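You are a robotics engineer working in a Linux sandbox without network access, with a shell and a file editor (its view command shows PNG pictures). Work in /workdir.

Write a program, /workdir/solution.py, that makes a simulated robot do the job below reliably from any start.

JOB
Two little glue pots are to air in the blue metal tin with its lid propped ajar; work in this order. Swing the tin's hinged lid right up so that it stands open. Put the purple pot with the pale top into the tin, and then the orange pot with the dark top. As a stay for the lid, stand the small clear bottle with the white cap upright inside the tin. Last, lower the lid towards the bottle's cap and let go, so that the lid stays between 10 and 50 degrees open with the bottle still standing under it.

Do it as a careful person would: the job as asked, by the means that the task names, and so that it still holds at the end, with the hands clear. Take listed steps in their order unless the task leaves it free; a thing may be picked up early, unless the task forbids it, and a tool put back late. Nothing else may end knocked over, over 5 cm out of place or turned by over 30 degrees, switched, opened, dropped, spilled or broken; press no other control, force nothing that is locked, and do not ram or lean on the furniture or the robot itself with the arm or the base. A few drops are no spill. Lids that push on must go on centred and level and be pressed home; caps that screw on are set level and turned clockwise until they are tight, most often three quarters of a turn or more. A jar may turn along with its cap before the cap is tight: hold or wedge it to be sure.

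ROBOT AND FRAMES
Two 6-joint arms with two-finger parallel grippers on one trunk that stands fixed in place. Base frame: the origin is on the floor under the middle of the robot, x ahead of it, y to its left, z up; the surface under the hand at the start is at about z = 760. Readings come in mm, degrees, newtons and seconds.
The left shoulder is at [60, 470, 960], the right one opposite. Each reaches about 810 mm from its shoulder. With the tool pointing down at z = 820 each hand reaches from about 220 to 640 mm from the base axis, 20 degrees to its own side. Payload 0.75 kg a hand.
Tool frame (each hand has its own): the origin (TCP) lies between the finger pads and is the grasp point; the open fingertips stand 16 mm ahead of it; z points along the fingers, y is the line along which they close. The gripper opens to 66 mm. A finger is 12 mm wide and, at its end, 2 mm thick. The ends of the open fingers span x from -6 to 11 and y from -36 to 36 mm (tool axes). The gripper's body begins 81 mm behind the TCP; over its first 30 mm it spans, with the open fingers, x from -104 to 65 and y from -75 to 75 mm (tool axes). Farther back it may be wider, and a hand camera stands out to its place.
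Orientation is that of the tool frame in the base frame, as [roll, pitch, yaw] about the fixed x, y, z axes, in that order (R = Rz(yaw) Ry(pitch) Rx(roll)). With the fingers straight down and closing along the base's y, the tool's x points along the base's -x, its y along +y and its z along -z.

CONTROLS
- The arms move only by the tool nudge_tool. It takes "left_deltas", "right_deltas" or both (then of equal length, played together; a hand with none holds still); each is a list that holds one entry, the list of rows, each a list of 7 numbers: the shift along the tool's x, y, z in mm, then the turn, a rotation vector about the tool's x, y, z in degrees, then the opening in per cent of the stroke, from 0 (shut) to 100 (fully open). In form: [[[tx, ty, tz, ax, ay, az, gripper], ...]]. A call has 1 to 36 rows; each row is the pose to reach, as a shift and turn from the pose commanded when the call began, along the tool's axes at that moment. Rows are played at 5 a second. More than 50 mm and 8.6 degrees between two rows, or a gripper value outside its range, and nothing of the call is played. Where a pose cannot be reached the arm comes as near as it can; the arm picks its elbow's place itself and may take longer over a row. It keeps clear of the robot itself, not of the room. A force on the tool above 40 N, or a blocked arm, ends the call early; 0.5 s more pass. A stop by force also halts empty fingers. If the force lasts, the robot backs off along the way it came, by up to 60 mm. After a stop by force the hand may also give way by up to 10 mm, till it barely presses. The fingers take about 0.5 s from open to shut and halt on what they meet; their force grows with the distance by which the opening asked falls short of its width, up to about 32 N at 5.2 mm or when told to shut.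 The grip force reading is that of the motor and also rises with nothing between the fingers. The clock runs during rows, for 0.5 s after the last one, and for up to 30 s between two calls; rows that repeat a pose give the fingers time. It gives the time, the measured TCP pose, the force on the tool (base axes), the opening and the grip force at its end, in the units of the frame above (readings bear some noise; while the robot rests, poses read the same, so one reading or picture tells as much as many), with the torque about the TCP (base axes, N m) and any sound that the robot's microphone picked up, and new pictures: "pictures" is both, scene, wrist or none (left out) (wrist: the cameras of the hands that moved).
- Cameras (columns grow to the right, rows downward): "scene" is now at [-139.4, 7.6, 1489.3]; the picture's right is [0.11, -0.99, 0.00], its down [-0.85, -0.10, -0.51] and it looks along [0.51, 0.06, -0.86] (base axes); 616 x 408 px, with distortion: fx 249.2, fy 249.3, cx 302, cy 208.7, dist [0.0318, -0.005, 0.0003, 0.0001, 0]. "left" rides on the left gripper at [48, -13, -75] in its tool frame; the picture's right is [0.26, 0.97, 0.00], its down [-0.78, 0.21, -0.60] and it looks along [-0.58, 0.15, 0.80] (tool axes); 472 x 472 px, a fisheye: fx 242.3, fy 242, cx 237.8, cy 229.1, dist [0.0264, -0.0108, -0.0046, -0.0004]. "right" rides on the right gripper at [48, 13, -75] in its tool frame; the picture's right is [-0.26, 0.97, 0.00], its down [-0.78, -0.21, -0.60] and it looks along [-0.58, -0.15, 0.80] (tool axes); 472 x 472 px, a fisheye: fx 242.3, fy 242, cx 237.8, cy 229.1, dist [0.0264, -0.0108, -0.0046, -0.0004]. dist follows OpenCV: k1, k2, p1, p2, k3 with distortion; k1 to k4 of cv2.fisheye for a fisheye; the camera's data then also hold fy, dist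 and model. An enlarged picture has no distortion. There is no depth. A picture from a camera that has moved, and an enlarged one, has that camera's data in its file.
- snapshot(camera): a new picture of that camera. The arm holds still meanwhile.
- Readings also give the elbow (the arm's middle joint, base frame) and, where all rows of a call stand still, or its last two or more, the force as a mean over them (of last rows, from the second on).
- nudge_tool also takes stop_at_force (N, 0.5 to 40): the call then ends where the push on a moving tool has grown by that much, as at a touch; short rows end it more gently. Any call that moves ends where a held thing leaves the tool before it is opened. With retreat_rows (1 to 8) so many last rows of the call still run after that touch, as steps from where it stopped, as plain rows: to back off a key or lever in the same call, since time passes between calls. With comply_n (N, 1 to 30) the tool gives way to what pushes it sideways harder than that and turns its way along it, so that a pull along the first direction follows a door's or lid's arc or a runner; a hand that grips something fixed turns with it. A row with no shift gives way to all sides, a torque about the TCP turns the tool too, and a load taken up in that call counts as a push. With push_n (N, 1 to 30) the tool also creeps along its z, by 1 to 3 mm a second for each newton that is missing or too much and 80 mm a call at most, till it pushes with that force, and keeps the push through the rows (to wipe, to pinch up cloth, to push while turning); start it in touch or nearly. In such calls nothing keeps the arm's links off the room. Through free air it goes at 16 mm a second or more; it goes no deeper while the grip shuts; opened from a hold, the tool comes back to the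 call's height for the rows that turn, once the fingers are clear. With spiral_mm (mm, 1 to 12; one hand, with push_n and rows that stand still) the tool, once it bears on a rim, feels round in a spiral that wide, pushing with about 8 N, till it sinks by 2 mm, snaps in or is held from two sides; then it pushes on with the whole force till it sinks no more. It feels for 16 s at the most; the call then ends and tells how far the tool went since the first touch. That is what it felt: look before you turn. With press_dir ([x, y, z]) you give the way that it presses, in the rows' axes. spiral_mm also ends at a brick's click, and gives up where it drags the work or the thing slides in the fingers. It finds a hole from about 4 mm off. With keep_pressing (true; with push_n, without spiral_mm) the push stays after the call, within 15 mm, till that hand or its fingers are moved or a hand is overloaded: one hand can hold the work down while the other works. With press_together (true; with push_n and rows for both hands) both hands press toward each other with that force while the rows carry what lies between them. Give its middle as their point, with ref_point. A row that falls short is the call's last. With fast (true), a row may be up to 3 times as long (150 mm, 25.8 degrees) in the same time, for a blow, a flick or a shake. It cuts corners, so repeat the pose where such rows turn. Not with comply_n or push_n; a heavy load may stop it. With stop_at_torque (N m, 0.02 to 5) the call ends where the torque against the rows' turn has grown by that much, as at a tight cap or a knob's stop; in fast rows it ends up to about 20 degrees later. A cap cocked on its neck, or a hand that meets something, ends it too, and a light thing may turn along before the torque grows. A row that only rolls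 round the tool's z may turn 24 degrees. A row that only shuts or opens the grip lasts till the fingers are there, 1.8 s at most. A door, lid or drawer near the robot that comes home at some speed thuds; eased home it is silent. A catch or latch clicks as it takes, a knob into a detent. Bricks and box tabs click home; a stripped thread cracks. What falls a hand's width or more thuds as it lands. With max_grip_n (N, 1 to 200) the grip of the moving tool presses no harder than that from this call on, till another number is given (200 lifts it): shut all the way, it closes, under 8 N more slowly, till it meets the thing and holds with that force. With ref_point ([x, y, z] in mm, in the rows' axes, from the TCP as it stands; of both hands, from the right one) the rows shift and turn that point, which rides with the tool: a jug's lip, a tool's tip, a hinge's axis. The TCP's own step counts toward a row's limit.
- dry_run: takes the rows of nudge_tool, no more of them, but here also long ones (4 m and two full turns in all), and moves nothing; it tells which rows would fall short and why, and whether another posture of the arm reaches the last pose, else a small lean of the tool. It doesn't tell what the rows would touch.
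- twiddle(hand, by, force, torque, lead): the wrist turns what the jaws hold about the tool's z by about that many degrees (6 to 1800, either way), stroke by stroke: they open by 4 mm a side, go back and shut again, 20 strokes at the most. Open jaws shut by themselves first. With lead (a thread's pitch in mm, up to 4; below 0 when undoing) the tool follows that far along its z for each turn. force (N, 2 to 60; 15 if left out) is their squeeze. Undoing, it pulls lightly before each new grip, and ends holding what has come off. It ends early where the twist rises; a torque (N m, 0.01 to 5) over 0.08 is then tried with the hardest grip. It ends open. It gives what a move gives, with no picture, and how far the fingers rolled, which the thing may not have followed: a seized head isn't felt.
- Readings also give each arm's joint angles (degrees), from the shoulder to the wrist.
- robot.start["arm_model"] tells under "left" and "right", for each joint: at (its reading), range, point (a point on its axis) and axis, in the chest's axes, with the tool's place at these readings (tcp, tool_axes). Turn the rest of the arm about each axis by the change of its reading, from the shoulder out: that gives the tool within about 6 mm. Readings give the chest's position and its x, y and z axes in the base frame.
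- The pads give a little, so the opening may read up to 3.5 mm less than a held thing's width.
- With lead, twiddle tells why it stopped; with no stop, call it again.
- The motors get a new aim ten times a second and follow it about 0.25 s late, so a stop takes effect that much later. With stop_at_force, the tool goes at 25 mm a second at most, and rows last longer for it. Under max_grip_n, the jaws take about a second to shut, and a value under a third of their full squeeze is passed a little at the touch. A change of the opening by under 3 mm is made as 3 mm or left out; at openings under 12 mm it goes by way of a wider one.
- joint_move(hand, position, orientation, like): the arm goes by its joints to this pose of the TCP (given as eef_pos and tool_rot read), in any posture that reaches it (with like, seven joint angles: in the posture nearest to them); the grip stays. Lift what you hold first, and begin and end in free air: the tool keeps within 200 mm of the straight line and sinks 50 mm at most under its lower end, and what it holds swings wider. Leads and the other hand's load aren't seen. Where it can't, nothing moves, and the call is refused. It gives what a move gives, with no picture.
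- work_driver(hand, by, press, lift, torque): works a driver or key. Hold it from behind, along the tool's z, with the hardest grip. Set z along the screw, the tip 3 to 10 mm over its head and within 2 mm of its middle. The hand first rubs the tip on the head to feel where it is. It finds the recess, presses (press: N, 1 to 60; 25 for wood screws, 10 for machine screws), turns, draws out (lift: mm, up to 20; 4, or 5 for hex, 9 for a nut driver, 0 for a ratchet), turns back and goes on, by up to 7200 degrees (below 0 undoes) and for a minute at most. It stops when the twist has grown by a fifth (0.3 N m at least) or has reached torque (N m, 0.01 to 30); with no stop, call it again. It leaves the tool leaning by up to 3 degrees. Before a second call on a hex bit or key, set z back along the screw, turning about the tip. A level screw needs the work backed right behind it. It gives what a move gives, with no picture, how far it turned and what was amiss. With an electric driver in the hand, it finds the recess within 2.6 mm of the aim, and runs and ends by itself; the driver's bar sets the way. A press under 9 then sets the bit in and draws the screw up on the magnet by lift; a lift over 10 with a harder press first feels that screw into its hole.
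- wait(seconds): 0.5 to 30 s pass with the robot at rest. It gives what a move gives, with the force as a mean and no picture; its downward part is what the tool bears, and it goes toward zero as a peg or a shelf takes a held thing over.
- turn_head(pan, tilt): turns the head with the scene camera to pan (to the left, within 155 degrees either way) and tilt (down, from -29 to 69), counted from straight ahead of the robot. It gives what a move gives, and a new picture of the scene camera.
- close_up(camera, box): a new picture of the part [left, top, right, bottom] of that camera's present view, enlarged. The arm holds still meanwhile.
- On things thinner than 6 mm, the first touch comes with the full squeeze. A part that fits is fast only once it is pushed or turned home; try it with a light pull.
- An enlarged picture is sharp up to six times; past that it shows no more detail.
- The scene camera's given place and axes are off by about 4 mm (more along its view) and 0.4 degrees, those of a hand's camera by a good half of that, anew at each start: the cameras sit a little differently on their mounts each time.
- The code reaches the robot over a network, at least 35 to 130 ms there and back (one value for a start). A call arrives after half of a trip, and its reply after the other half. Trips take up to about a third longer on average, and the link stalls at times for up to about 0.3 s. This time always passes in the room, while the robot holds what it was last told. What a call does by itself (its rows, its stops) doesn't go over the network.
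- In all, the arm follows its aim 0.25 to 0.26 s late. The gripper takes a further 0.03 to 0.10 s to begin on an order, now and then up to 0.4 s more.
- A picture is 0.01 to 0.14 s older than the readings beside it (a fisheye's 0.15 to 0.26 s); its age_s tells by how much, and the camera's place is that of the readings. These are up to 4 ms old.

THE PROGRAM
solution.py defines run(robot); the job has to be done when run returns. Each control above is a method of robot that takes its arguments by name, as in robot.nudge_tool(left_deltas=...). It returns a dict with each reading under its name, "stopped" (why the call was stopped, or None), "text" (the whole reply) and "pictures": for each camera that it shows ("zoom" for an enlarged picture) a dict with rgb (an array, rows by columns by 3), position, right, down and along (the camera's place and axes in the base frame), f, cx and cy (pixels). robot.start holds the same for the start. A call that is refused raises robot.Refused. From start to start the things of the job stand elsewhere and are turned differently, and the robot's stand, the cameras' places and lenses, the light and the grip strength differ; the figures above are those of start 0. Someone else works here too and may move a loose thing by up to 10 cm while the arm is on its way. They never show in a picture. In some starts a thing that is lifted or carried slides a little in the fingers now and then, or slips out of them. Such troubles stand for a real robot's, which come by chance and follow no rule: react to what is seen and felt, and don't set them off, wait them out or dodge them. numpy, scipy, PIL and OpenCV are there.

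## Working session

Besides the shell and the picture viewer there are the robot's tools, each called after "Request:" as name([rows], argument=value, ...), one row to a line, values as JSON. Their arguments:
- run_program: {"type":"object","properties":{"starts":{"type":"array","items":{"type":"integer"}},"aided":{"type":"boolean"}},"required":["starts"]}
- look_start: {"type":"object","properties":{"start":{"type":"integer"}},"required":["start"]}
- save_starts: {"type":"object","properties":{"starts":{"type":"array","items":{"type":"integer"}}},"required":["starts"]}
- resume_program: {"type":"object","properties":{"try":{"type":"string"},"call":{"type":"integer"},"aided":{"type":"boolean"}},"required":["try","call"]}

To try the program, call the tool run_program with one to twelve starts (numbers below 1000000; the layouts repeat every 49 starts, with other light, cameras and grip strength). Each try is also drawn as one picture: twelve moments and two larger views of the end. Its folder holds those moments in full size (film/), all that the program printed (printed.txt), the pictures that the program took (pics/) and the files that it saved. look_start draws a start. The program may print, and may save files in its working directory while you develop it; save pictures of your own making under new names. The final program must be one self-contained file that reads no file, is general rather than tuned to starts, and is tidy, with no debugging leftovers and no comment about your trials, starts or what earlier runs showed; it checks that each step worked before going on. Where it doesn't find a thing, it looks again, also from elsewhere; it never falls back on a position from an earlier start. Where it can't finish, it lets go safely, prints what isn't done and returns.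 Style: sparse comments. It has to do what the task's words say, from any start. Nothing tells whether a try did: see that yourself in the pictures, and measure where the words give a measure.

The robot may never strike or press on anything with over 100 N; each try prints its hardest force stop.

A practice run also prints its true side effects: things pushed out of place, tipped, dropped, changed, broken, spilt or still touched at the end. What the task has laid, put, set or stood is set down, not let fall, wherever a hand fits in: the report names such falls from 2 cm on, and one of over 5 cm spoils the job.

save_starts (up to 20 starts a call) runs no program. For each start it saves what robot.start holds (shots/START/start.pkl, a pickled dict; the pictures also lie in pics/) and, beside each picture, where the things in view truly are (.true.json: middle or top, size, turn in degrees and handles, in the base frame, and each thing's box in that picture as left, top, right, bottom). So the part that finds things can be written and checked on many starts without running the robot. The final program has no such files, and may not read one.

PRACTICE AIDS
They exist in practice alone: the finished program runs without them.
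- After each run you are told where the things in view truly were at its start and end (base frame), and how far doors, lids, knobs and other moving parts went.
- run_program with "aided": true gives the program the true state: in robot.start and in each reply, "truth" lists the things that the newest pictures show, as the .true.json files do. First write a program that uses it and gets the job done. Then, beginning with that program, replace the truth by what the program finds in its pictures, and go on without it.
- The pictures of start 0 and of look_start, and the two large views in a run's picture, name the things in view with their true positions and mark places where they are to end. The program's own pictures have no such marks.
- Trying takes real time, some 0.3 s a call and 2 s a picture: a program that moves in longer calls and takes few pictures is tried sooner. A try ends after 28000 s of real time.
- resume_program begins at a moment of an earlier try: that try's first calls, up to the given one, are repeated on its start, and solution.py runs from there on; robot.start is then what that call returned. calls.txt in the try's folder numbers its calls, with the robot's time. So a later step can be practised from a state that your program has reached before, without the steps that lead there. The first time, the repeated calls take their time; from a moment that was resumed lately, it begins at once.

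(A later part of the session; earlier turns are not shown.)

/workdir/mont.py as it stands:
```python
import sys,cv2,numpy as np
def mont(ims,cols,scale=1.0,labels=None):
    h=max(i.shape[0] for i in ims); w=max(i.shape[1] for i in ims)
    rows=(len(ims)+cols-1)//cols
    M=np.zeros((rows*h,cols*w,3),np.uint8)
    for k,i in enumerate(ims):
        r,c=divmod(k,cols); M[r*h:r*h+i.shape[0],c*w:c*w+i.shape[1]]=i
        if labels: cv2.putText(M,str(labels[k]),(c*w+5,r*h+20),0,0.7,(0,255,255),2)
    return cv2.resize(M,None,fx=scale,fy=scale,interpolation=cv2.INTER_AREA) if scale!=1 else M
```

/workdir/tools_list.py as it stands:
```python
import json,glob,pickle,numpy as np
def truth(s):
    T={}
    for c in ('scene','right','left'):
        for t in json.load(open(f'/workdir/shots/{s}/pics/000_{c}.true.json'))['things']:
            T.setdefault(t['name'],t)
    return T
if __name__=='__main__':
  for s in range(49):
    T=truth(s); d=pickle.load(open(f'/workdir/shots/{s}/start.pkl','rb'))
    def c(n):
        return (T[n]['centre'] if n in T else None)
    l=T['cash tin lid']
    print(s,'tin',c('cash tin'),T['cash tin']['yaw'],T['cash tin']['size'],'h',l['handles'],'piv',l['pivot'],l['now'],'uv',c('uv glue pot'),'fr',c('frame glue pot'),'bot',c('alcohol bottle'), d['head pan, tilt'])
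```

Request:
run_program(starts=[271,272,273,274,275,276,277,278,279,280,281,282], aided=true)

```text
start 271: the program ran to its end; ended at 364 s after 161 calls; force stops 0; side effects: none; picture: runs/026_start271/film.png
truly, at the start (base frame, mm): cash tin lid middle [462.0, -14.0, 832.0], turned to -0.0 degrees (shut 0.0, open 105.0); uv glue pot middle [325.0, -300.0, 769.0], turned -100.0 degrees; cash tin middle [463.0, -15.0, 795.0], turned -143.0 degrees; frame glue pot middle [303.0, -208.0, 769.0], turned -2.0 degrees; alcohol bottle middle [406.0, 169.0, 808.0], turned -159.0 degrees; lid middle [406.0, 169.0, 852.0], turned -159.0 degrees
truly, at the end (base frame, mm): cash tin lid middle [444.0, 7.0, 857.0], turned to 16.2 degrees (shut 0.0, open 105.0); uv glue pot middle [396.0, -4.0, 773.0], turned -70.0 degrees; cash tin middle [442.0, 9.0, 795.0], turned -142.0 degrees; alcohol bottle middle [420.0, 39.0, 812.0], turned -159.0 degrees; uv curing lamp plug middle [565.0, 570.0, 802.0], turned 90.0 degrees; wireless charging pad plug middle [565.0, 420.0, 802.0], turned 90.0 degrees; nylon spudger middle [330.0, 700.0, 762.0], turned 90.0 degrees; opening pick middle [401.0, 700.0, 760.0], turned 90.0 degrees; opening pick middle [401.0, 760.0, 760.0], turned 90.0 degrees; steel screw dish middle [550.0, -350.0, 767.0], turned 90.0 degrees
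truly, parts that move: cash tin lid turns from 0 (shut) to 105 (open) degrees: -0 at the start, -0 to 105 on the way, 16.2 at the end; parts box lid turns from 0 (shut) to 150 (open) degrees: -0 at the start, -0 to -0 on the way, -0 at the end; purple tweezers leg turns from 0 (shut) to 1 (open) degrees: -0 at the start, -0 to -0 on the way, -0 at the end; blower bulb slides from 0 (shut) to 14 (open) mm: -0 at the start, -0 to -0 on the way, -0 at the end; black swivel cap turns from 0 (shut) to 360 (open) degrees: -2.8 at the start, -2.8 to -2.8 on the way, -2.8 at the end; green swivel cap turns from 0 (shut) to 360 (open) degrees: -2.9 at the start, -2.9 to -2.9 on the way, -2.9 at the end
Done: the lid rests on the bottle, 16 degrees open.

start 272: the program ran to its end; ended at 351 s after 148 calls; force stops 0; side effects: none; picture: runs/026_start272/film.png
truly, at the start (base frame, mm): cash tin lid middle [457.0, -95.0, 832.0], turned to -0.0 degrees (shut 0.0, open 105.0); uv glue pot middle [323.0, -239.0, 769.0], turned 63.0 degrees; cash tin middle [457.0, -96.0, 795.0], turned 170.0 degrees; frame glue pot middle [386.0, -354.0, 769.0], turned 135.0 degrees; alcohol bottle middle [419.0, 131.0, 808.0], turned 32.0 degrees; nylon spudger middle [330.0, 650.0, 762.0], turned 90.0 degrees; uv curing lamp plug middle [565.0, 520.0, 802.0], turned 90.0 degrees; wireless charging pad plug middle [565.0, 370.0, 802.0], turned 90.0 degrees; opening pick middle [402.0, 650.0, 760.0], turned 90.0 degrees
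truly, at the end (base frame, mm): cash tin lid middle [458.0, -96.0, 858.0], turned to 17.0 degrees (shut 0.0, open 105.0); uv glue pot middle [411.0, -104.0, 773.0], turned 153.0 degrees; cash tin middle [459.0, -94.0, 795.0], turned 170.0 degrees; frame glue pot middle [460.0, -77.0, 773.0], turned 134.0 degrees; alcohol bottle middle [398.0, -51.0, 812.0], turned 16.0 degrees; nylon spudger middle [330.0, 650.0, 762.0], turned 90.0 degrees; opening pick middle [402.0, 650.0, 760.0], turned 90.0 degrees; uv curing lamp plug middle [565.0, 520.0, 802.0], turned 90.0 degrees; opening pick middle [402.0, 710.0, 760.0], turned 90.0 degrees; wireless charging pad plug middle [565.0, 370.0, 802.0], turned 90.0 degrees; steel screw dish middle [550.0, -400.0, 767.0], turned 90.0 degrees; ultrasonic bath plug middle [565.0, 710.0, 802.0], turned 90.0 degrees
truly, parts that move: cash tin lid turns from 0 (shut) to 105 (open) degrees: -0 at the start, -0 to 105 on the way, 17 at the end; parts box lid turns from 0 (shut) to 150 (open) degrees: -0 at the start, -0 to -0 on the way, -0 at the end; blower bulb slides from 0 (shut) to 14 (open) mm: -0 at the start, -0 to -0 on the way, -0 at the end; purple tweezers leg turns from 0 (shut) to 1 (open) degrees: -0 at the start, -0 to -0 on the way, -0 at the end; steel tweezers leg turns from 0 (shut) to 1 (open) degrees: -0 at the start, -0 to -0 on the way, -0 at the end
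Done: the lid rests on the bottle, 17 degrees open.

start 273: the program ran to its end; ended at 335 s after 144 calls; force stops 0; side effects: none; picture: runs/026_start273/film.png
truly, at the start (base frame, mm): cash tin lid middle [447.0, -158.0, 832.0], turned to -0.0 degrees (shut 0.0, open 105.0); uv glue pot middle [289.0, -258.0, 769.0], turned -100.0 degrees; cash tin middle [446.0, -158.0, 795.0], turned 109.0 degrees; frame glue pot middle [416.0, -332.0, 769.0], turned 0.0 degrees; alcohol bottle middle [412.0, 86.0, 808.0], turned 9.0 degrees; lid middle [412.0, 86.0, 852.0], turned 9.0 degrees; screen heating plate plug middle [565.0, 170.0, 802.0], turned 90.0 degrees
truly, at the end (base frame, mm): cash tin lid middle [437.0, -161.0, 876.0], turned to 29.6 degrees (shut 0.0, open 105.0); uv glue pot middle [432.0, -117.0, 773.0], turned -40.0 degrees; cash tin middle [447.0, -157.0, 795.0], turned 109.0 degrees; frame glue pot middle [455.0, -179.0, 773.0], turned 89.0 degrees; alcohol bottle middle [402.0, -82.0, 812.0], turned -6.0 degrees; nylon spudger middle [330.0, 600.0, 762.0], turned 90.0 degrees; opening pick middle [402.0, 600.0, 760.0], turned 90.0 degrees; opening pick middle [402.0, 660.0, 760.0], turned 90.0 degrees; uv curing lamp plug middle [565.0, 470.0, 802.0], turned 90.0 degrees; steel screw dish middle [550.0, -450.0, 767.0], turned 90.0 degrees; ultrasonic bath plug middle [565.0, 660.0, 802.0], turned 90.0 degrees; wireless charging pad plug middle [565.0, 320.0, 802.0], turned 90.0 degrees
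truly, parts that move: cash tin lid turns from 0 (shut) to 105 (open) degrees: -0 at the start, -0 to 105 on the way, 29.6 at the end; parts box lid turns from 0 (shut) to 150 (open) degrees: -0 at the start, -0 to -0 on the way, -0 at the end; blower bulb slides from 0 (shut) to 14 (open) mm: -0 at the start, -0 to -0 on the way, -0 at the end; steel tweezers leg turns from 0 (shut) to 1 (open) degrees: -0 at the start, -0 to -0 on the way, -0 at the end; purple tweezers leg turns from 0 (shut) to 1 (open) degrees: -0 at the start, -0 to -0 on the way, -0 at the end; green swivel cap turns from 0 (shut) to 360 (open) degrees: -2.9 at the start, -2.9 to -2.9 on the way, -2.9 at the end; black swivel cap turns from 0 (shut) to 360 (open) degrees: -2.8 at the start, -2.8 to -2.8 on the way, -2.8 at the end
Done: the lid rests on the bottle, 30 degrees open.

start 274: the program ran to its end; ended at 341 s after 144 calls; force stops 0; side effects: none; picture: runs/026_start274/film.png
truly, at the start (base frame, mm): cash tin lid middle [444.0, -146.0, 832.0], turned to -0.0 degrees (shut 0.0, open 105.0); uv glue pot middle [263.0, -395.0, 769.0], turned -2.0 degrees; cash tin middle [445.0, -147.0, 795.0], turned -146.0 degrees; frame glue pot middle [478.0, -344.0, 769.0], turned 101.0 degrees; alcohol bottle middle [398.0, 46.0, 808.0], turned 180.0 degrees; uv curing lamp plug middle [565.0, 420.0, 802.0], turned 90.0 degrees; opening pick middle [402.0, 550.0, 760.0], turned 90.0 degrees; nylon spudger middle [330.0, 550.0, 762.0], turned 90.0 degrees; ultrasonic bath plug middle [565.0, 610.0, 802.0], turned 90.0 degrees; opening pick middle [402.0, 610.0, 760.0], turned 90.0 degrees; wireless charging pad plug middle [565.0, 270.0, 802.0], turned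 90.0 degrees; lid middle [398.0, 46.0, 852.0], turned 179.0 degrees; uv curing lamp cord middle [637.0, 384.0, 778.0]; ultrasonic bath cord middle [649.0, 571.0, 777.0]
truly, at the end (base frame, mm): cash tin lid middle [450.0, -153.0, 861.0], turned to 19.4 degrees (shut 0.0, open 105.0); uv glue pot middle [432.0, -164.0, 773.0], turned 44.0 degrees; cash tin middle [447.0, -150.0, 795.0], turned -147.0 degrees; frame glue pot middle [382.0, -173.0, 773.0], turned 127.0 degrees; alcohol bottle middle [475.0, -110.0, 812.0], turned 180.0 degrees; nylon spudger middle [330.0, 550.0, 762.0], turned 90.0 degrees; opening pick middle [402.0, 550.0, 760.0], turned 90.0 degrees; opening pick middle [402.0, 610.0, 760.0], turned 90.0 degrees; uv curing lamp plug middle [565.0, 420.0, 802.0], turned 90.0 degrees; ultrasonic bath plug middle [565.0, 610.0, 802.0], turned 90.0 degrees; steel screw dish middle [550.0, -500.0, 767.0], turned 90.0 degrees; glue spreader middle [430.0, 760.0, 763.0], turned 90.0 degrees
truly, parts that move: cash tin lid turns from 0 (shut) to 105 (open) degrees: -0 at the start, -0 to 105 on the way, 19.4 at the end; parts box lid turns from 0 (shut) to 150 (open) degrees: -0 at the start, -0 to -0 on the way, -0 at the end; purple tweezers leg turns from 0 (shut) to 1 (open) degrees: -0 at the start, -0 to -0 on the way, -0 at the end; blower bulb slides from 0 (shut) to 14 (open) mm: -0 at the start, -0 to -0 on the way, -0 at the end; steel tweezers leg turns from 0 (shut) to 1 (open) degrees: -0 at the start, -0 to -0 on the way, -0 at the end
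Done: the lid rests on the bottle, 19 degrees open.

start 275: the program ran to its end; ended at 518 s after 223 calls; force stops 0; side effects: none; picture: runs/026_start275/film.png
truly, at the start (base frame, mm): cash tin lid middle [439.0, -113.0, 832.0], turned to -0.0 degrees (shut 0.0, open 105.0); uv glue pot middle [245.0, -301.0, 769.0], turned 167.0 degrees; cash tin middle [438.0, -112.0, 795.0], turned 36.0 degrees; frame glue pot middle [325.0, -329.0, 769.0], turned -163.0 degrees; alcohol bottle middle [388.0, 119.0, 808.0], turned -18.0 degrees; lid middle [388.0, 119.0, 852.0], turned -18.0 degrees; steel screw dish middle [550.0, -400.0, 767.0], turned 90.0 degrees; screen heating plate plug middle [565.0, 220.0, 802.0], turned 90.0 degrees
truly, at the end (base frame, mm): cash tin lid middle [436.0, -109.0, 857.0], turned to 16.5 degrees (shut 0.0, open 105.0); uv glue pot middle [429.0, -139.0, 773.0], turned 151.0 degrees; cash tin middle [438.0, -112.0, 795.0], turned 36.0 degrees; frame glue pot middle [477.0, -128.0, 773.0], turned -180.0 degrees; alcohol bottle middle [532.0, -88.0, 812.0], turned -121.0 degrees; nylon spudger middle [330.0, 650.0, 762.0], turned 90.0 degrees; opening pick middle [401.0, 650.0, 760.0], turned 90.0 degrees; uv curing lamp plug middle [565.0, 520.0, 802.0], turned 90.0 degrees; wireless charging pad plug middle [565.0, 370.0, 802.0], turned 90.0 degrees; opening pick middle [401.0, 710.0, 760.0], turned 90.0 degrees; steel screw dish middle [550.0, -400.0, 767.0], turned 90.0 degrees
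truly, parts that move: cash tin lid turns from 0 (shut) to 105 (open) degrees: -0 at the start, -0 to 105 on the way, 16.5 at the end; parts box lid turns from 0 (shut) to 150 (open) degrees: -0 at the start, -0 to -0 on the way, -0 at the end; blower bulb slides from 0 (shut) to 14 (open) mm: -0 at the start, -0 to -0 on the way, -0 at the end; purple tweezers leg turns from 0 (shut) to 1 (open) degrees: -0 at the start, -0 to -0 on the way, -0 at the end; parts box latch turns from 0 (shut) to 80 (open) degrees: -0 at the start, -0 to -0 on the way, -0 at the end
Trying to put the bottle into the tin: the right hand has lost its hold.
Trying to put the bottle into the tin: the right hand has lost its hold.
Done: the lid rests on the bottle, 16 degrees open.

start 276: the program ran to its end; ended at 340 s after 149 calls; force stops 0; side effects: none; picture: runs/026_start276/film.png
truly, at the start (base frame, mm): cash tin lid middle [418.0, -65.0, 832.0], turned to -0.0 degrees (shut 0.0, open 105.0); uv glue pot middle [423.0, -332.0, 769.0], turned -95.0 degrees; cash tin middle [417.0, -64.0, 795.0], turned 66.0 degrees; frame glue pot middle [339.0, -327.0, 769.0], turned 59.0 degrees; alcohol bottle middle [400.0, 130.0, 808.0], turned 90.0 degrees; lid middle [400.0, 130.0, 852.0], turned 90.0 degrees; screen heating plate plug middle [565.0, 220.0, 802.0], turned 90.0 degrees
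truly, at the end (base frame, mm): cash tin lid middle [410.0, -62.0, 867.0], turned to 23.2 degrees (shut 0.0, open 105.0); uv glue pot middle [414.0, -62.0, 773.0], turned -110.0 degrees; cash tin middle [416.0, -64.0, 795.0], turned 66.0 degrees; frame glue pot middle [413.0, -111.0, 773.0], turned 75.0 degrees; alcohol bottle middle [443.0, -5.0, 812.0], turned 91.0 degrees; nylon spudger middle [330.0, 650.0, 762.0], turned 90.0 degrees; opening pick middle [402.0, 650.0, 760.0], turned 90.0 degrees; uv curing lamp plug middle [565.0, 520.0, 802.0], turned 90.0 degrees; opening pick middle [402.0, 710.0, 760.0], turned 90.0 degrees; wireless charging pad plug middle [565.0, 370.0, 802.0], turned 90.0 degrees; steel screw dish middle [550.0, -400.0, 767.0], turned 90.0 degrees; ultrasonic bath plug middle [565.0, 710.0, 802.0], turned 90.0 degrees
truly, parts that move: cash tin lid turns from 0 (shut) to 105 (open) degrees: -0 at the start, -0 to 105 on the way, 23.2 at the end; parts box lid turns from 0 (shut) to 150 (open) degrees: -0 at the start, -0 to -0 on the way, -0 at the end; purple tweezers leg turns from 0 (shut) to 1 (open) degrees: -0 at the start, -0 to -0 on the way, -0 at the end; blower bulb slides from 0 (shut) to 14 (open) mm: -0 at the start, -0 to -0 on the way, -0 at the end; black swivel cap turns from 0 (shut) to 360 (open) degrees: -2.8 at the start, -2.8 to -2.8 on the way, -2.8 at the end
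Done: the lid rests on the bottle, 23 degrees open.

start 277: the program ran to its end; ended at 462 s after 188 calls; force stops 1, the hardest at 47 N; side effects: none; picture: runs/026_start277/film.png
truly, at the start (base frame, mm): cash tin lid middle [429.0, -183.0, 832.0], turned to -0.0 degrees (shut 0.0, open 105.0); uv glue pot middle [326.0, -468.0, 769.0], turned -69.0 degrees; cash tin middle [429.0, -184.0, 795.0], turned 165.0 degrees; frame glue pot middle [389.0, -455.0, 769.0], turned 88.0 degrees; alcohol bottle middle [411.0, 27.0, 808.0], turned -61.0 degrees; uv curing lamp plug middle [565.0, 420.0, 802.0], turned 90.0 degrees; opening pick middle [402.0, 550.0, 760.0], turned 90.0 degrees; nylon spudger middle [330.0, 550.0, 762.0], turned 90.0 degrees; ultrasonic bath plug middle [565.0, 610.0, 802.0], turned 90.0 degrees; opening pick middle [402.0, 610.0, 760.0], turned 90.0 degrees; wireless charging pad plug middle [565.0, 270.0, 802.0], turned 90.0 degrees; steel screw dish middle [550.0, -500.0, 767.0], turned 90.0 degrees; uv curing lamp cord middle [637.0, 384.0, 778.0]; ultrasonic bath cord middle [649.0, 571.0, 777.0]
truly, at the end (base frame, mm): cash tin lid middle [429.0, -186.0, 857.0], turned to 16.4 degrees (shut 0.0, open 105.0); uv glue pot middle [391.0, -155.0, 773.0], turned -61.0 degrees; cash tin middle [429.0, -184.0, 795.0], turned 164.0 degrees; alcohol bottle middle [440.0, -149.0, 812.0], turned -61.0 degrees; nylon spudger middle [330.0, 550.0, 762.0], turned 90.0 degrees; opening pick middle [402.0, 550.0, 760.0], turned 90.0 degrees; opening pick middle [402.0, 610.0, 760.0], turned 90.0 degrees; uv curing lamp plug middle [565.0, 420.0, 802.0], turned 90.0 degrees; ultrasonic bath plug middle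 [565.0, 610.0, 802.0], turned 90.0 degrees; steel screw dish middle [550.0, -500.0, 767.0], turned 90.0 degrees; glue spreader middle [430.0, 760.0, 763.0], turned 90.0 degrees
truly, parts that move: cash tin lid turns from 0 (shut) to 105 (open) degrees: -0 at the start, -0 to 105 on the way, 16.4 at the end; parts box lid turns from 0 (shut) to 150 (open) degrees: -0 at the start, -0 to -0 on the way, -0 at the end; purple tweezers leg turns from 0 (shut) to 1 (open) degrees: -0 at the start, -0 to -0 on the way, -0 at the end; blower bulb slides from 0 (shut) to 14 (open) mm: -0 at the start, -0 to -0 on the way, -0 at the end; parts box latch turns from 0 (shut) to 80 (open) degrees: -0 at the start, -0 to -0 on the way, -0 at the end
Trying to put the orange pot into the tin: the right hand is held back.
Done: the lid rests on the bottle, 16 degrees open.

start 278: the program ran to its end; ended at 394 s after 174 calls; force stops 0; side effects: none; picture: runs/026_start278/film.png
truly, at the start (base frame, mm): cash tin lid middle [443.0, 3.0, 832.0], turned to -0.0 degrees (shut 0.0, open 105.0); uv glue pot middle [345.0, -349.0, 769.0], turned 172.0 degrees; cash tin middle [442.0, 3.0, 795.0], turned 103.0 degrees; frame glue pot middle [344.0, -277.0, 769.0], turned 58.0 degrees; alcohol bottle middle [408.0, 177.0, 808.0], turned -51.0 degrees; lid middle [408.0, 177.0, 852.0], turned -51.0 degrees
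truly, at the end (base frame, mm): cash tin lid middle [427.0, -8.0, 862.0], turned to 19.8 degrees (shut 0.0, open 105.0); uv glue pot middle [439.0, -50.0, 773.0], turned 159.0 degrees; cash tin middle [431.0, -7.0, 795.0], turned 102.0 degrees; frame glue pot middle [449.0, -1.0, 773.0], turned 74.0 degrees; alcohol bottle middle [433.0, 60.0, 812.0], turned -63.0 degrees; nylon spudger middle [330.0, 700.0, 762.0], turned 90.0 degrees; uv curing lamp plug middle [565.0, 570.0, 802.0], turned 90.0 degrees; wireless charging pad plug middle [565.0, 420.0, 802.0], turned 90.0 degrees; opening pick middle [402.0, 700.0, 760.0], turned 90.0 degrees; opening pick middle [402.0, 760.0, 760.0], turned 90.0 degrees; steel screw dish middle [550.0, -350.0, 767.0], turned 90.0 degrees
truly, parts that move: cash tin lid turns from 0 (shut) to 105 (open) degrees: -0 at the start, -0 to 105 on the way, 19.8 at the end; parts box lid turns from 0 (shut) to 150 (open) degrees: -0 at the start, -0 to -0 on the way, -0 at the end; blower bulb slides from 0 (shut) to 14 (open) mm: -0 at the start, -0 to -0 on the way, -0 at the end; purple tweezers leg turns from 0 (shut) to 1 (open) degrees: -0 at the start, -0 to -0 on the way, -0 at the end; black swivel cap turns from 0 (shut) to 360 (open) degrees: -2.8 at the start, -2.8 to -2.8 on the way, -2.8 at the end; steel tweezers leg turns from 0 (shut) to 1 (open) degrees: -0 at the start, -0 to -0 on the way, -0 at the end
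Trying to put the purple pot into the tin: the purple pot is not where it should be.
Done: the lid rests on the bottle, 19 degrees open.

start 279: the program ran to its end; ended at 325 s after 148 calls; force stops 0; side effects: none; picture: runs/026_start279/film.png
truly, at the start (base frame, mm): cash tin lid middle [414.0, -42.0, 832.0], turned to -0.0 degrees (shut 0.0, open 105.0); uv glue pot middle [313.0, -221.0, 769.0], turned -133.0 degrees; cash tin middle [415.0, -42.0, 795.0], turned -87.0 degrees; frame glue pot middle [394.0, -409.0, 769.0], turned 12.0 degrees; alcohol bottle middle [396.0, 135.0, 808.0], turned 16.0 degrees; lid middle [396.0, 135.0, 852.0], turned 16.0 degrees; screen heating plate plug middle [565.0, 220.0, 802.0], turned 90.0 degrees
truly, at the end (base frame, mm): cash tin lid middle [418.0, -42.0, 861.0], turned to 19.4 degrees (shut 0.0, open 105.0); uv glue pot middle [416.0, -43.0, 773.0], turned -119.0 degrees; cash tin middle [414.0, -42.0, 795.0], turned -87.0 degrees; frame glue pot middle [401.0, -86.0, 773.0], turned 27.0 degrees; alcohol bottle middle [393.0, 24.0, 812.0], turned 17.0 degrees; nylon spudger middle [330.0, 650.0, 762.0], turned 90.0 degrees; opening pick middle [402.0, 650.0, 760.0], turned 90.0 degrees; uv curing lamp plug middle [565.0, 520.0, 802.0], turned 90.0 degrees; opening pick middle [402.0, 710.0, 760.0], turned 90.0 degrees; wireless charging pad plug middle [565.0, 370.0, 802.0], turned 90.0 degrees; steel screw dish middle [550.0, -400.0, 767.0], turned 90.0 degrees; ultrasonic bath plug middle [565.0, 710.0, 802.0], turned 90.0 degrees
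truly, parts that move: cash tin lid turns from 0 (shut) to 105 (open) degrees: -0 at the start, -0 to 105 on the way, 19.4 at the end; parts box lid turns from 0 (shut) to 150 (open) degrees: -0 at the start, -0 to -0 on the way, -0 at the end; blower bulb slides from 0 (shut) to 14 (open) mm: -0 at the start, -0 to -0 on the way, -0 at the end
Done: the lid rests on the bottle, 19 degrees open.

start 280: the program ran to its end; ended at 324 s after 144 calls; force stops 0; side effects: none; picture: runs/026_start280/film.png
truly, at the start (base frame, mm): cash tin lid middle [410.0, -74.0, 832.0], turned to -0.0 degrees (shut 0.0, open 105.0); uv glue pot middle [271.0, -313.0, 769.0], turned -161.0 degrees; cash tin middle [409.0, -73.0, 795.0], turned 61.0 degrees; frame glue pot middle [375.0, -364.0, 769.0], turned -34.0 degrees; alcohol bottle middle [387.0, 112.0, 808.0], turned -122.0 degrees; lid middle [387.0, 112.0, 852.0], turned -122.0 degrees; screen heating plate plug middle [565.0, 220.0, 802.0], turned 90.0 degrees
truly, at the end (base frame, mm): cash tin lid middle [404.0, -72.0, 861.0], turned to 19.1 degrees (shut 0.0, open 105.0); uv glue pot middle [425.0, -82.0, 773.0], turned -165.0 degrees; cash tin middle [408.0, -74.0, 795.0], turned 61.0 degrees; frame glue pot middle [385.0, -113.0, 773.0], turned -49.0 degrees; alcohol bottle middle [457.0, -24.0, 812.0], turned -125.0 degrees; nylon spudger middle [330.0, 650.0, 762.0], turned 90.0 degrees; opening pick middle [402.0, 650.0, 760.0], turned 90.0 degrees; uv curing lamp plug middle [565.0, 520.0, 802.0], turned 90.0 degrees; wireless charging pad plug middle [565.0, 370.0, 802.0], turned 90.0 degrees; opening pick middle [402.0, 710.0, 760.0], turned 90.0 degrees; steel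 screw dish middle [550.0, -400.0, 767.0], turned 90.0 degrees; ultrasonic bath plug middle [565.0, 710.0, 802.0], turned 90.0 degrees
truly, parts that move: cash tin lid turns from 0 (shut) to 105 (open) degrees: -0 at the start, -0 to 105 on the way, 19.1 at the end; parts box lid turns from 0 (shut) to 150 (open) degrees: -0 at the start, -0 to -0 on the way, -0 at the end; purple tweezers leg turns from 0 (shut) to 1 (open) degrees: -0 at the start, -0 to -0 on the way, -0 at the end; blower bulb slides from 0 (shut) to 14 (open) mm: -0 at the start, -0 to -0 on the way, -0 at the end; black swivel cap turns from 0 (shut) to 360 (open) degrees: -2.8 at the start, -2.8 to -2.8 on the way, -2.8 at the end
Done: the lid rests on the bottle, 18 degrees open.

start 281: the program ran to its end; ended at 335 s after 142 calls; force stops 0; side effects: none; picture: runs/026_start281/film.png
truly, at the start (base frame, mm): cash tin lid middle [433.0, -189.0, 832.0], turned to -0.0 degrees (shut 0.0, open 105.0); uv glue pot middle [313.0, -400.0, 769.0], turned 179.0 degrees; cash tin middle [432.0, -190.0, 795.0], turned 115.0 degrees; frame glue pot middle [396.0, -388.0, 769.0], turned 60.0 degrees; alcohol bottle middle [394.0, 84.0, 808.0], turned 34.0 degrees; nylon spudger middle [330.0, 600.0, 762.0], turned 90.0 degrees; opening pick middle [402.0, 600.0, 760.0], turned 90.0 degrees; uv curing lamp plug middle [565.0, 470.0, 802.0], turned 90.0 degrees
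truly, at the end (base frame, mm): cash tin lid middle [430.0, -190.0, 857.0], turned to 16.5 degrees (shut 0.0, open 105.0); cash tin middle [432.0, -189.0, 795.0], turned 114.0 degrees; alcohol bottle middle [465.0, -177.0, 812.0], turned 49.0 degrees; nylon spudger middle [330.0, 600.0, 762.0], turned 90.0 degrees; opening pick middle [402.0, 600.0, 760.0], turned 90.0 degrees; opening pick middle [402.0, 660.0, 760.0], turned 90.0 degrees; uv curing lamp plug middle [565.0, 470.0, 802.0], turned 90.0 degrees; ultrasonic bath plug middle [565.0, 660.0, 802.0], turned 90.0 degrees; steel screw dish middle [550.0, -450.0, 767.0], turned 90.0 degrees; wireless charging pad plug middle [565.0, 320.0, 802.0], turned 90.0 degrees; lid middle [465.0, -177.0, 856.0], turned 49.0 degrees
truly, parts that move: cash tin lid turns from 0 (shut) to 105 (open) degrees: -0 at the start, -0 to 105 on the way, 16.5 at the end; parts box lid turns from 0 (shut) to 150 (open) degrees: -0 at the start, -0 to -0 on the way, -0 at the end; blower bulb slides from 0 (shut) to 14 (open) mm: -0 at the start, -0 to -0 on the way, -0 at the end; purple tweezers leg turns from 0 (shut) to 1 (open) degrees: -0 at the start, -0 to -0 on the way, -0 at the end
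Done: the lid rests on the bottle, 16 degrees open.

start 282: the program ran to its end; ended at 345 s after 151 calls; force stops 0; side effects: none; picture: runs/026_start282/film.png
truly, at the start (base frame, mm): cash tin lid middle [432.0, -63.0, 832.0], turned to -0.0 degrees (shut 0.0, open 105.0); uv glue pot middle [276.0, -267.0, 769.0], turned -117.0 degrees; cash tin middle [433.0, -64.0, 795.0], turned -121.0 degrees; frame glue pot middle [425.0, -276.0, 769.0], turned 138.0 degrees; alcohol bottle middle [402.0, 143.0, 808.0], turned 176.0 degrees; uv curing lamp plug middle [565.0, 520.0, 802.0], turned 90.0 degrees; wireless charging pad plug middle [565.0, 370.0, 802.0], turned 90.0 degrees; opening pick middle [402.0, 650.0, 760.0], turned 90.0 degrees; nylon spudger middle [330.0, 650.0, 762.0], turned 90.0 degrees; uv curing lamp cord middle [637.0, 484.0, 778.0]; lid middle [402.0, 143.0, 852.0], turned 176.0 degrees; ultrasonic bath plug middle [565.0, 710.0, 802.0], turned 90.0 degrees; opening pick middle [402.0, 710.0, 760.0], turned 90.0 degrees; screen heating plate plug middle [565.0, 220.0, 802.0], turned 90.0 degrees; wireless charging pad cord middle [638.0, 334.0, 778.0]; steel screw dish middle [550.0, -400.0, 767.0], turned 90.0 degrees
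truly, at the end (base frame, mm): cash tin lid middle [432.0, -62.0, 857.0], turned to 16.7 degrees (shut 0.0, open 105.0); uv glue pot middle [422.0, -81.0, 773.0], turned -88.0 degrees; cash tin middle [430.0, -61.0, 795.0], turned -121.0 degrees; frame glue pot middle [380.0, -109.0, 773.0], turned 170.0 degrees; alcohol bottle middle [412.0, -25.0, 812.0], turned 176.0 degrees; nylon spudger middle [330.0, 650.0, 762.0], turned 90.0 degrees; opening pick middle [402.0, 650.0, 760.0], turned 90.0 degrees; uv curing lamp plug middle [565.0, 520.0, 802.0], turned 90.0 degrees; opening pick middle [402.0, 710.0, 760.0], turned 90.0 degrees; wireless charging pad plug middle [565.0, 370.0, 802.0], turned 90.0 degrees; steel screw dish middle [550.0, -400.0, 767.0], turned 90.0 degrees; ultrasonic bath plug middle [565.0, 710.0, 802.0], turned 90.0 degrees
truly, parts that move: cash tin lid turns from 0 (shut) to 105 (open) degrees: -0 at the start, -0 to 105 on the way, 16.7 at the end; parts box lid turns from 0 (shut) to 150 (open) degrees: -0 at the start, -0 to -0 on the way, -0 at the end; blower bulb slides from 0 (shut) to 14 (open) mm: -0 at the start, -0 to -0 on the way, -0 at the end
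Trying to put the orange pot into the tin: the orange pot is not where it should be.
Done: the lid rests on the bottle, 17 degrees open.
```

```bash
cd /workdir/runs && grep -v '^T ' 026_start277/log.txt | cut -c1-220 | sed -n '/NEXT put the orange/,/NEXT put the bottle/p' | head -70; grep -n "stopped\|force" 026_start277/calls.txt | head
```

```text
83 NEXT put the orange pot into the tin
83 carry orange pot right 3.61 [ 391.1 -453.1  780.5   30.     0.     0. ] [ 473.3 -195.4  784.5   30.     0.     0. ] 8 968.79
85 spot orange pot 1.00 [ 388.4 -455.3  760. ] False
87 spot orange pot 0.94 [ 388.1 -455.   760. ] False
88 at thing [-0.2 -0.4 -0.4]
89   T frame glue pot [389.0, -454.0, 769.0]  0
89 width 32.80
90   T frame glue pot [389.0, -455.0, 826.0]  0
91   T cash tin lid 87.60
91   T frame glue pot [243.0, -234.0, 944.0]  0
92   # nudge_tool ['heard: thud']
92   T cash tin lid -0.00
92   T frame glue pot [472.0, -198.0, 864.0]  0
93 wrist tin Tin(428.7,-186.0,164.8,105.0) 1.98 all=0.83
94   # nudge_tool ['stopped in row 9 (right hand): the force on the tool passed its limit at 47 N (the readings are from after the stop); the commanded pose is now the measured one']
94   T uv glue pot [391.0, -156.0, 773.0]  0
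94   T frame glue pot [480.0, -195.0, 842.0]  0
94 >> Trying to put the orange pot into the tin: the right hand is held back.
95   T frame glue pot [474.0, -198.0, 873.0]  3
96 scene tin Tin(430.3,-185.2,165.0,0.0) 1.00
97   T frame glue pot [417.0, -258.0, 885.0]  3
98   T frame glue pot [390.0, -326.0, 854.0]  3
99   T frame glue pot [395.0, -365.0, 833.0]  3
100   T frame glue pot [396.0, -365.0, 784.0]  3
101   T frame glue pot [396.0, -365.0, 779.0]  3
101 sink [-1.4  0.1 -2.3] 5.03
102   T frame glue pot [396.0, -365.0, 774.0]  3
102 sink [-1.3 -0.1 -2.2] 4.91
102 at floor [-1.3 -0.1 -2.2] 32.50
103   T frame glue pot [397.0, -365.0, 769.0]  0
107 spot orange pot 0.98 [ 396.5 -365.4  760. ] False
110 scene tin Tin(430.1,-185.1,165.0,0.0) 1.06
111 spot orange pot 0.89 [ 395.7 -364.9  760. ] False
112 spot bottle 1.00 [410.9  26.8 760. ] False
112 NEXT open the lid
112 swing right -1 -0.00 [  0.   0.   0.   0.   0.   0.   0. -12.] 0.85
115 wrist tin Tin(428.9,-184.8,164.9,0.0) 0.22 all=1.00
117 wrist tin Tin(427.8,-184.8,164.8,0.0) 1.05 all=1.00
118 at tab [-0.6  0.8  0.3]
119   T cash tin [430.0, -185.0, 795.0] 165.00 0
120   T cash tin lid 52.70
120   T cash tin [429.0, -185.0, 795.0] 165.00 0
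121   T cash tin lid 104.70
121   T uv glue pot [390.0, -156.0, 773.0]  0
121 lid 104.00 [-0.4 -0.2  1.4] 49.80
122   T cash tin lid 105.00
126 scene tin Tin(427.7,-185.4,164.7,105.0) 1.02
127 spot orange pot 0.94 [ 395.8 -365.   760. ] False
128 spot bottle 1.00 [410.9  26.7 760. ] False
128 NEXT put the orange pot into the tin
128 carry orange pot right 6.72 [ 397.2 -370.4  779.3  -75.   -15.     0. ] [ 476.6 -197.3  783.3   -0.   -15.     0. ] 7 1048.46
130 spot orange pot 1.00 [ 395.7 -365.2  760. ] False
132 spot orange pot 1.00 [ 395.8 -365.3  760. ] False
133 at thing [-0.5  0.1  0. ]
134 width 32.80
135   T frame glue pot [396.0, -365.0, 827.0]  1
136   T frame glue pot [431.0, -270.0, 999.0]  0
137   T frame glue pot [471.0, -197.0, 865.0]  0
138 wrist tin Tin(426.8,-184.9,164.9,105.0) -1.28 all=0.97
139   T frame glue pot [469.0, -196.0, 781.0]  0
140   T frame glue pot [470.0, -196.0, 777.0]  0
140 sink [ 0.4 -0.8 -0.3] 3.91
141   T frame glue pot [472.0, -196.0, 773.0]  0
141 sink [-0.7 -0.2 -1.2] 4.11
141 at floor [-0.7 -0.2 -1.2] 32.20
145 spot orange pot 0.88 [ 470.7 -196.9  764. ] False
149 scene tin Tin(427.1,-185.4,164.9,105.0) 0.96
150 spot bottle 1.00 [410.9  26.8 760. ] False
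150 NEXT put the bottle into the tin
```

```bash
cd /workdir/runs && for d in 026_start*; do echo "$d: $(grep 'at floor' $d/log.txt | sed 's/.*at floor//' | tr '\n' '|')"; done; cat ../dev/devwrap.py
```

```text
026_start271:  [-0.  -0.3 -0.2] 32.60| [ 0.3  0.2 -1.9] 32.20| [-0.4 -0.2 -1.4] 32.60|
026_start272:  [-0.  -0.8 -1.4] 32.90| [ 0.2  0.5 -0.2] 31.90| [-0.4  0.8 -1.8] 31.90|
026_start273:  [-0.6 -0.1 -1.4] 32.60| [-0.2 -0.2 -1. ] 32.80| [-0.5  0.2 -1.4] 32.30|
026_start274:  [-0.3  0.5 -0.4] 32.00| [-0.2  0.1 -1.5] 32.50| [ 0.4 -1.4 -3.6] 32.00|
026_start275:  [ 0.5  0.9 -0.7] 32.00| [-0.4 -0.5 -3.6] 32.00| [-1.  -0.6 -0.9] 31.60| [-0.9 -0.2 -1.3] 32.00|
026_start276:  [ 0.2  0.3 -0.1] 32.80| [-0.5 -0.1 -1.2] 32.00| [-0.4  0.1 -0.2] 32.00|
026_start277:  [-0.8  0.  -3.8] 32.00| [-1.3 -0.1 -2.2] 32.50| [-0.7 -0.2 -1.2] 32.20| [-0.9 -0.2 -1.4] 32.00|
026_start278:  [ 0.5  0.3 -0.8] 32.70| [-0.2 -1.4 -1.3] 32.10| [ 0.3  0.7 -1.2] 31.90|
026_start279:  [ 0.5  0.1 -1. ] 32.60| [-0.8 -0.9 -1.6] 32.60| [-0.6 -0.  -1.1] 32.60|
026_start280:  [-1.4 -0.9 -0.6] 31.80| [ 0.4 -0.2 -1.2] 32.50| [-1.4  0.3 -1.8] 32.50|
026_start281:  [ 0.3 -0.2 -0.8] 32.80| [-0.2 -0.1 -1.3] 32.80| [-0.5  0.5 -0.1] 32.80|
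026_start282:  [-0.5  0.2 -0.9] 32.80| [-0.  -0.5 -0.8] 32.40| [ 0.5  0.3 -1.5] 32.00|


import pickle as _pickle, traceback as _tb
np.set_printoptions(precision=1, suppress=True, linewidth=200)
_real_run = run
_out = open('log.txt', 'w')
_rec = None
REPLAY = None
def _f(v):
    if isinstance(v, (float, np.floating)): return f'{v:.2f}'
    if isinstance(v, dict): return ' '.join(f'{k}={x:.2f}' for k, x in sorted(v.items()))
    if isinstance(v, Tin): return f'Tin({v.x:.1f},{v.y:.1f},{v.yaw:.1f},{v.angle:.1f})'
    return str(v).replace('\n', '')
def LOG(*a):
    print(len(_rec.log), *map(_f, a), file=_out, flush=True)
_print = print
def print(*a, **k):
    _print(*a, **k)
    if 'file' not in k: _print(len(_rec.log), '>>', *a, file=_out, flush=True)
class _Rec:
    def __init__(s, robot):
        s._r = robot; s.start = robot.start; s.Refused = robot.Refused; s.log = []; s.last = None; s.old = []
        if REPLAY:
            s.start, s.old = _pickle.load(open(f'/workdir/runs/{REPLAY[0]}/log.pkl', 'rb')); s.old = s.old[:REPLAY[1]]
    def __getattr__(s, name):
        f = getattr(s._r, name)
        def call(**k):
            if len(s.log) < len(s.old):
                assert s.old[len(s.log)][0] == name, (len(s.log), name, s.old[len(s.log)][0])
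                _, k, r = s.old[len(s.log)]
            else: r = f(**k)
            s.log.append((name, k, r))
            extra = [l for l in r.get('text', '').split('\n') if not l.startswith(('left_', 'right_', 'time_s', 'chest', 'head ')) and 'stops so far' not in l and 'times;' not in l and 'joints allow' not in l and 'taken' not in l and l.strip()]
            if extra: LOG('  #', name, extra)
            for t in r.get('truth') or []:
                if t['name'] in ('cash tin', 'cash tin lid', 'uv glue pot', 'frame glue pot', 'alcohol bottle'):
                    s.last = s.last or {}
                    v = (t.get('now'),) if t['name'] == 'cash tin lid' else (t['centre'], t['yaw'] if t['name'] == 'cash tin' else '', t.get('tilt'))
                    if s.last.get(t['name']) != v: LOG('  T', t['name'], *v)
                    s.last[t['name']] = v
            return r
        return call
def run(robot):
    global _rec
    _rec = _Rec(robot)
    try:
        _real_run(_rec)
    except Exception:
        _tb.print_exc(); _tb.print_exc(file=_out)
    _out.flush()
    _pickle.dump((robot.start, _rec.log), open('log.pkl', 'wb'))
```

```bash
cd /workdir/dev && cat sim0.py; cat show.py; cat replay.py; ls ../runs/026_start277 ../runs/026_start277/film; sed -n 85,96p ../runs/026_start277/calls.txt | cut -c1-200
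```

```text
import sys; sys.path.insert(0,'/workdir'); sys.path.insert(0,'/workdir/dev')
from lib import *
import lib; lib.LOG=lambda *a:None
from tools_list import truth
import pickle,time
np.set_printoptions(precision=1,suppress=True,linewidth=200)
class FR:
    def __init__(s,n): s.start=pickle.load(open(f'/workdir/shots/{n}/start.pkl','rb'))
def layout(n):
    T=truth(n); r=FR(n); hands=[Hand(r,s) for s in('right','left')]
    tin=Tin(*T['cash tin']['centre'][:2],T['cash tin']['yaw'])
    return hands,tin,{k:np.array(T[v]['centre'][:2]) for k,v in dict(purple='uv glue pot',orange='frame glue pot',bottle='alcohol bottle').items()}
import sys,pickle,numpy as np; sys.path.insert(0,'/workdir')
from mont import mont
from PIL import Image
# show.py run call call ... (call numbers as in log.txt; nearest earlier picture)
st,log=pickle.load(open(f'/workdir/runs/{sys.argv[1]}/log.pkl','rb'))
ims=[];lab=[]
for a in sys.argv[2:]:
    i=int(a)-1
    while not log[i][2].get('pictures'): i-=1
    for k,p in log[i][2]['pictures'].items(): ims.append(np.asarray(p['rgb'],np.uint8)); lab.append(f'{i+1} {k}')
cols=min(len(ims),3 if max(i.shape[1] for i in ims)>500 else 4)
Image.fromarray(mont(ims,cols,min(1,1500/(cols*max(i.shape[1] for i in ims))),lab)).save('/workdir/pics/m1.png')
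from sim0 import *
from PIL import Image
from mont import mont
def replay(run,upto=None):
    """calibrated views of all pictures of a run: {call: (camera, view, truth, hand)}"""
    st,log=pickle.load(open(f'/workdir/runs/{run}/log.pkl','rb'))
    class R: start=st
    hands={s:Hand(R,s) for s in('right','left')}; head=Head(R); T={}; out={}
    tiles=[r['pictures']['zoom'] for n,k,r in log if n=='close_up'][:4]
    bench=BenchMap([View(t) for t in tiles]); pics={'right':[],'left':[]}; cal=False
    for i,(n,k,r) in enumerate(log[:upto],1):
        T=dict(T)
        for t in r.get('truth') or []: T[t['name']]=t
        if 'right_tool_rot' in r: last=r
        for cam,p in (r.get('pictures') or {}).items():
            cam=k.get('camera',cam)
            if cam in hands:
                h=hands[cam]; h.reading=last; h.sight(p,bench); pics[cam].append(p)
                if len(pics[cam])==6: h.find_fingertips(pics[cam])
                if len(pics['left'])==6 and not cal:
                    cal=True; calibrate_scene(head,list(hands.values()),bench); bench=BenchMap([head.view(t) for t in tiles])
                if cal: out[i]=(cam,h.view(p),T,copy(h))
            elif cal: out[i]=(cam,head.view(p),T,None)
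    return out
def draw(view,pts,col=(0,255,0),scale=2):
    im=cv2.resize(view.rgb.astype(np.uint8),None,fx=scale,fy=scale)
    for u,v in (view.project(pts)+.5)*scale-.5: cv2.circle(im,(int(round(np.clip(u,-99,9999))),int(round(np.clip(v,-99,9999)))),1,col,-1)
    return im
def crop(im,view,c,half,scale=2):
    u,v=((view.project(c))*scale).astype(int); im=np.pad(im,((half,half),(half,half),(0,0)))
    u=np.clip(u,0,im.shape[1]-2*half); v=np.clip(v,0,im.shape[0]-2*half)
    return im[v:v+2*half,u:u+2*half]
def save(ims,cols,labels=None,scale=1): Image.fromarray(mont(ims,cols,scale,labels)).save('/workdir/pics/m1.png')
../runs/026_start277:
calls.txt
film
film.png
log.pkl
log.txt
pics
printed.txt
solution.py

../runs/026_start277/film:
00_0s.png
01_21s.png
02_46s.png
03_80s.png
04_104s.png
05_130s.png
06_172s.png
07_211s.png
08_262s.png
09_336s.png
10_397s.png
11_462s.png
85 231.4 s snapshot
86 233.9 s nudge_tool
87 234.0 s snapshot
88 235.7 s nudge_tool
89 237.5 s nudge_tool
90 239.9 s nudge_tool
91 245.5 s nudge_tool
92 250.1 s nudge_tool
93 250.2 s snapshot
94 252.9 s nudge_tool
95 254.6 s nudge_tool
96 254.7 s close_up
```

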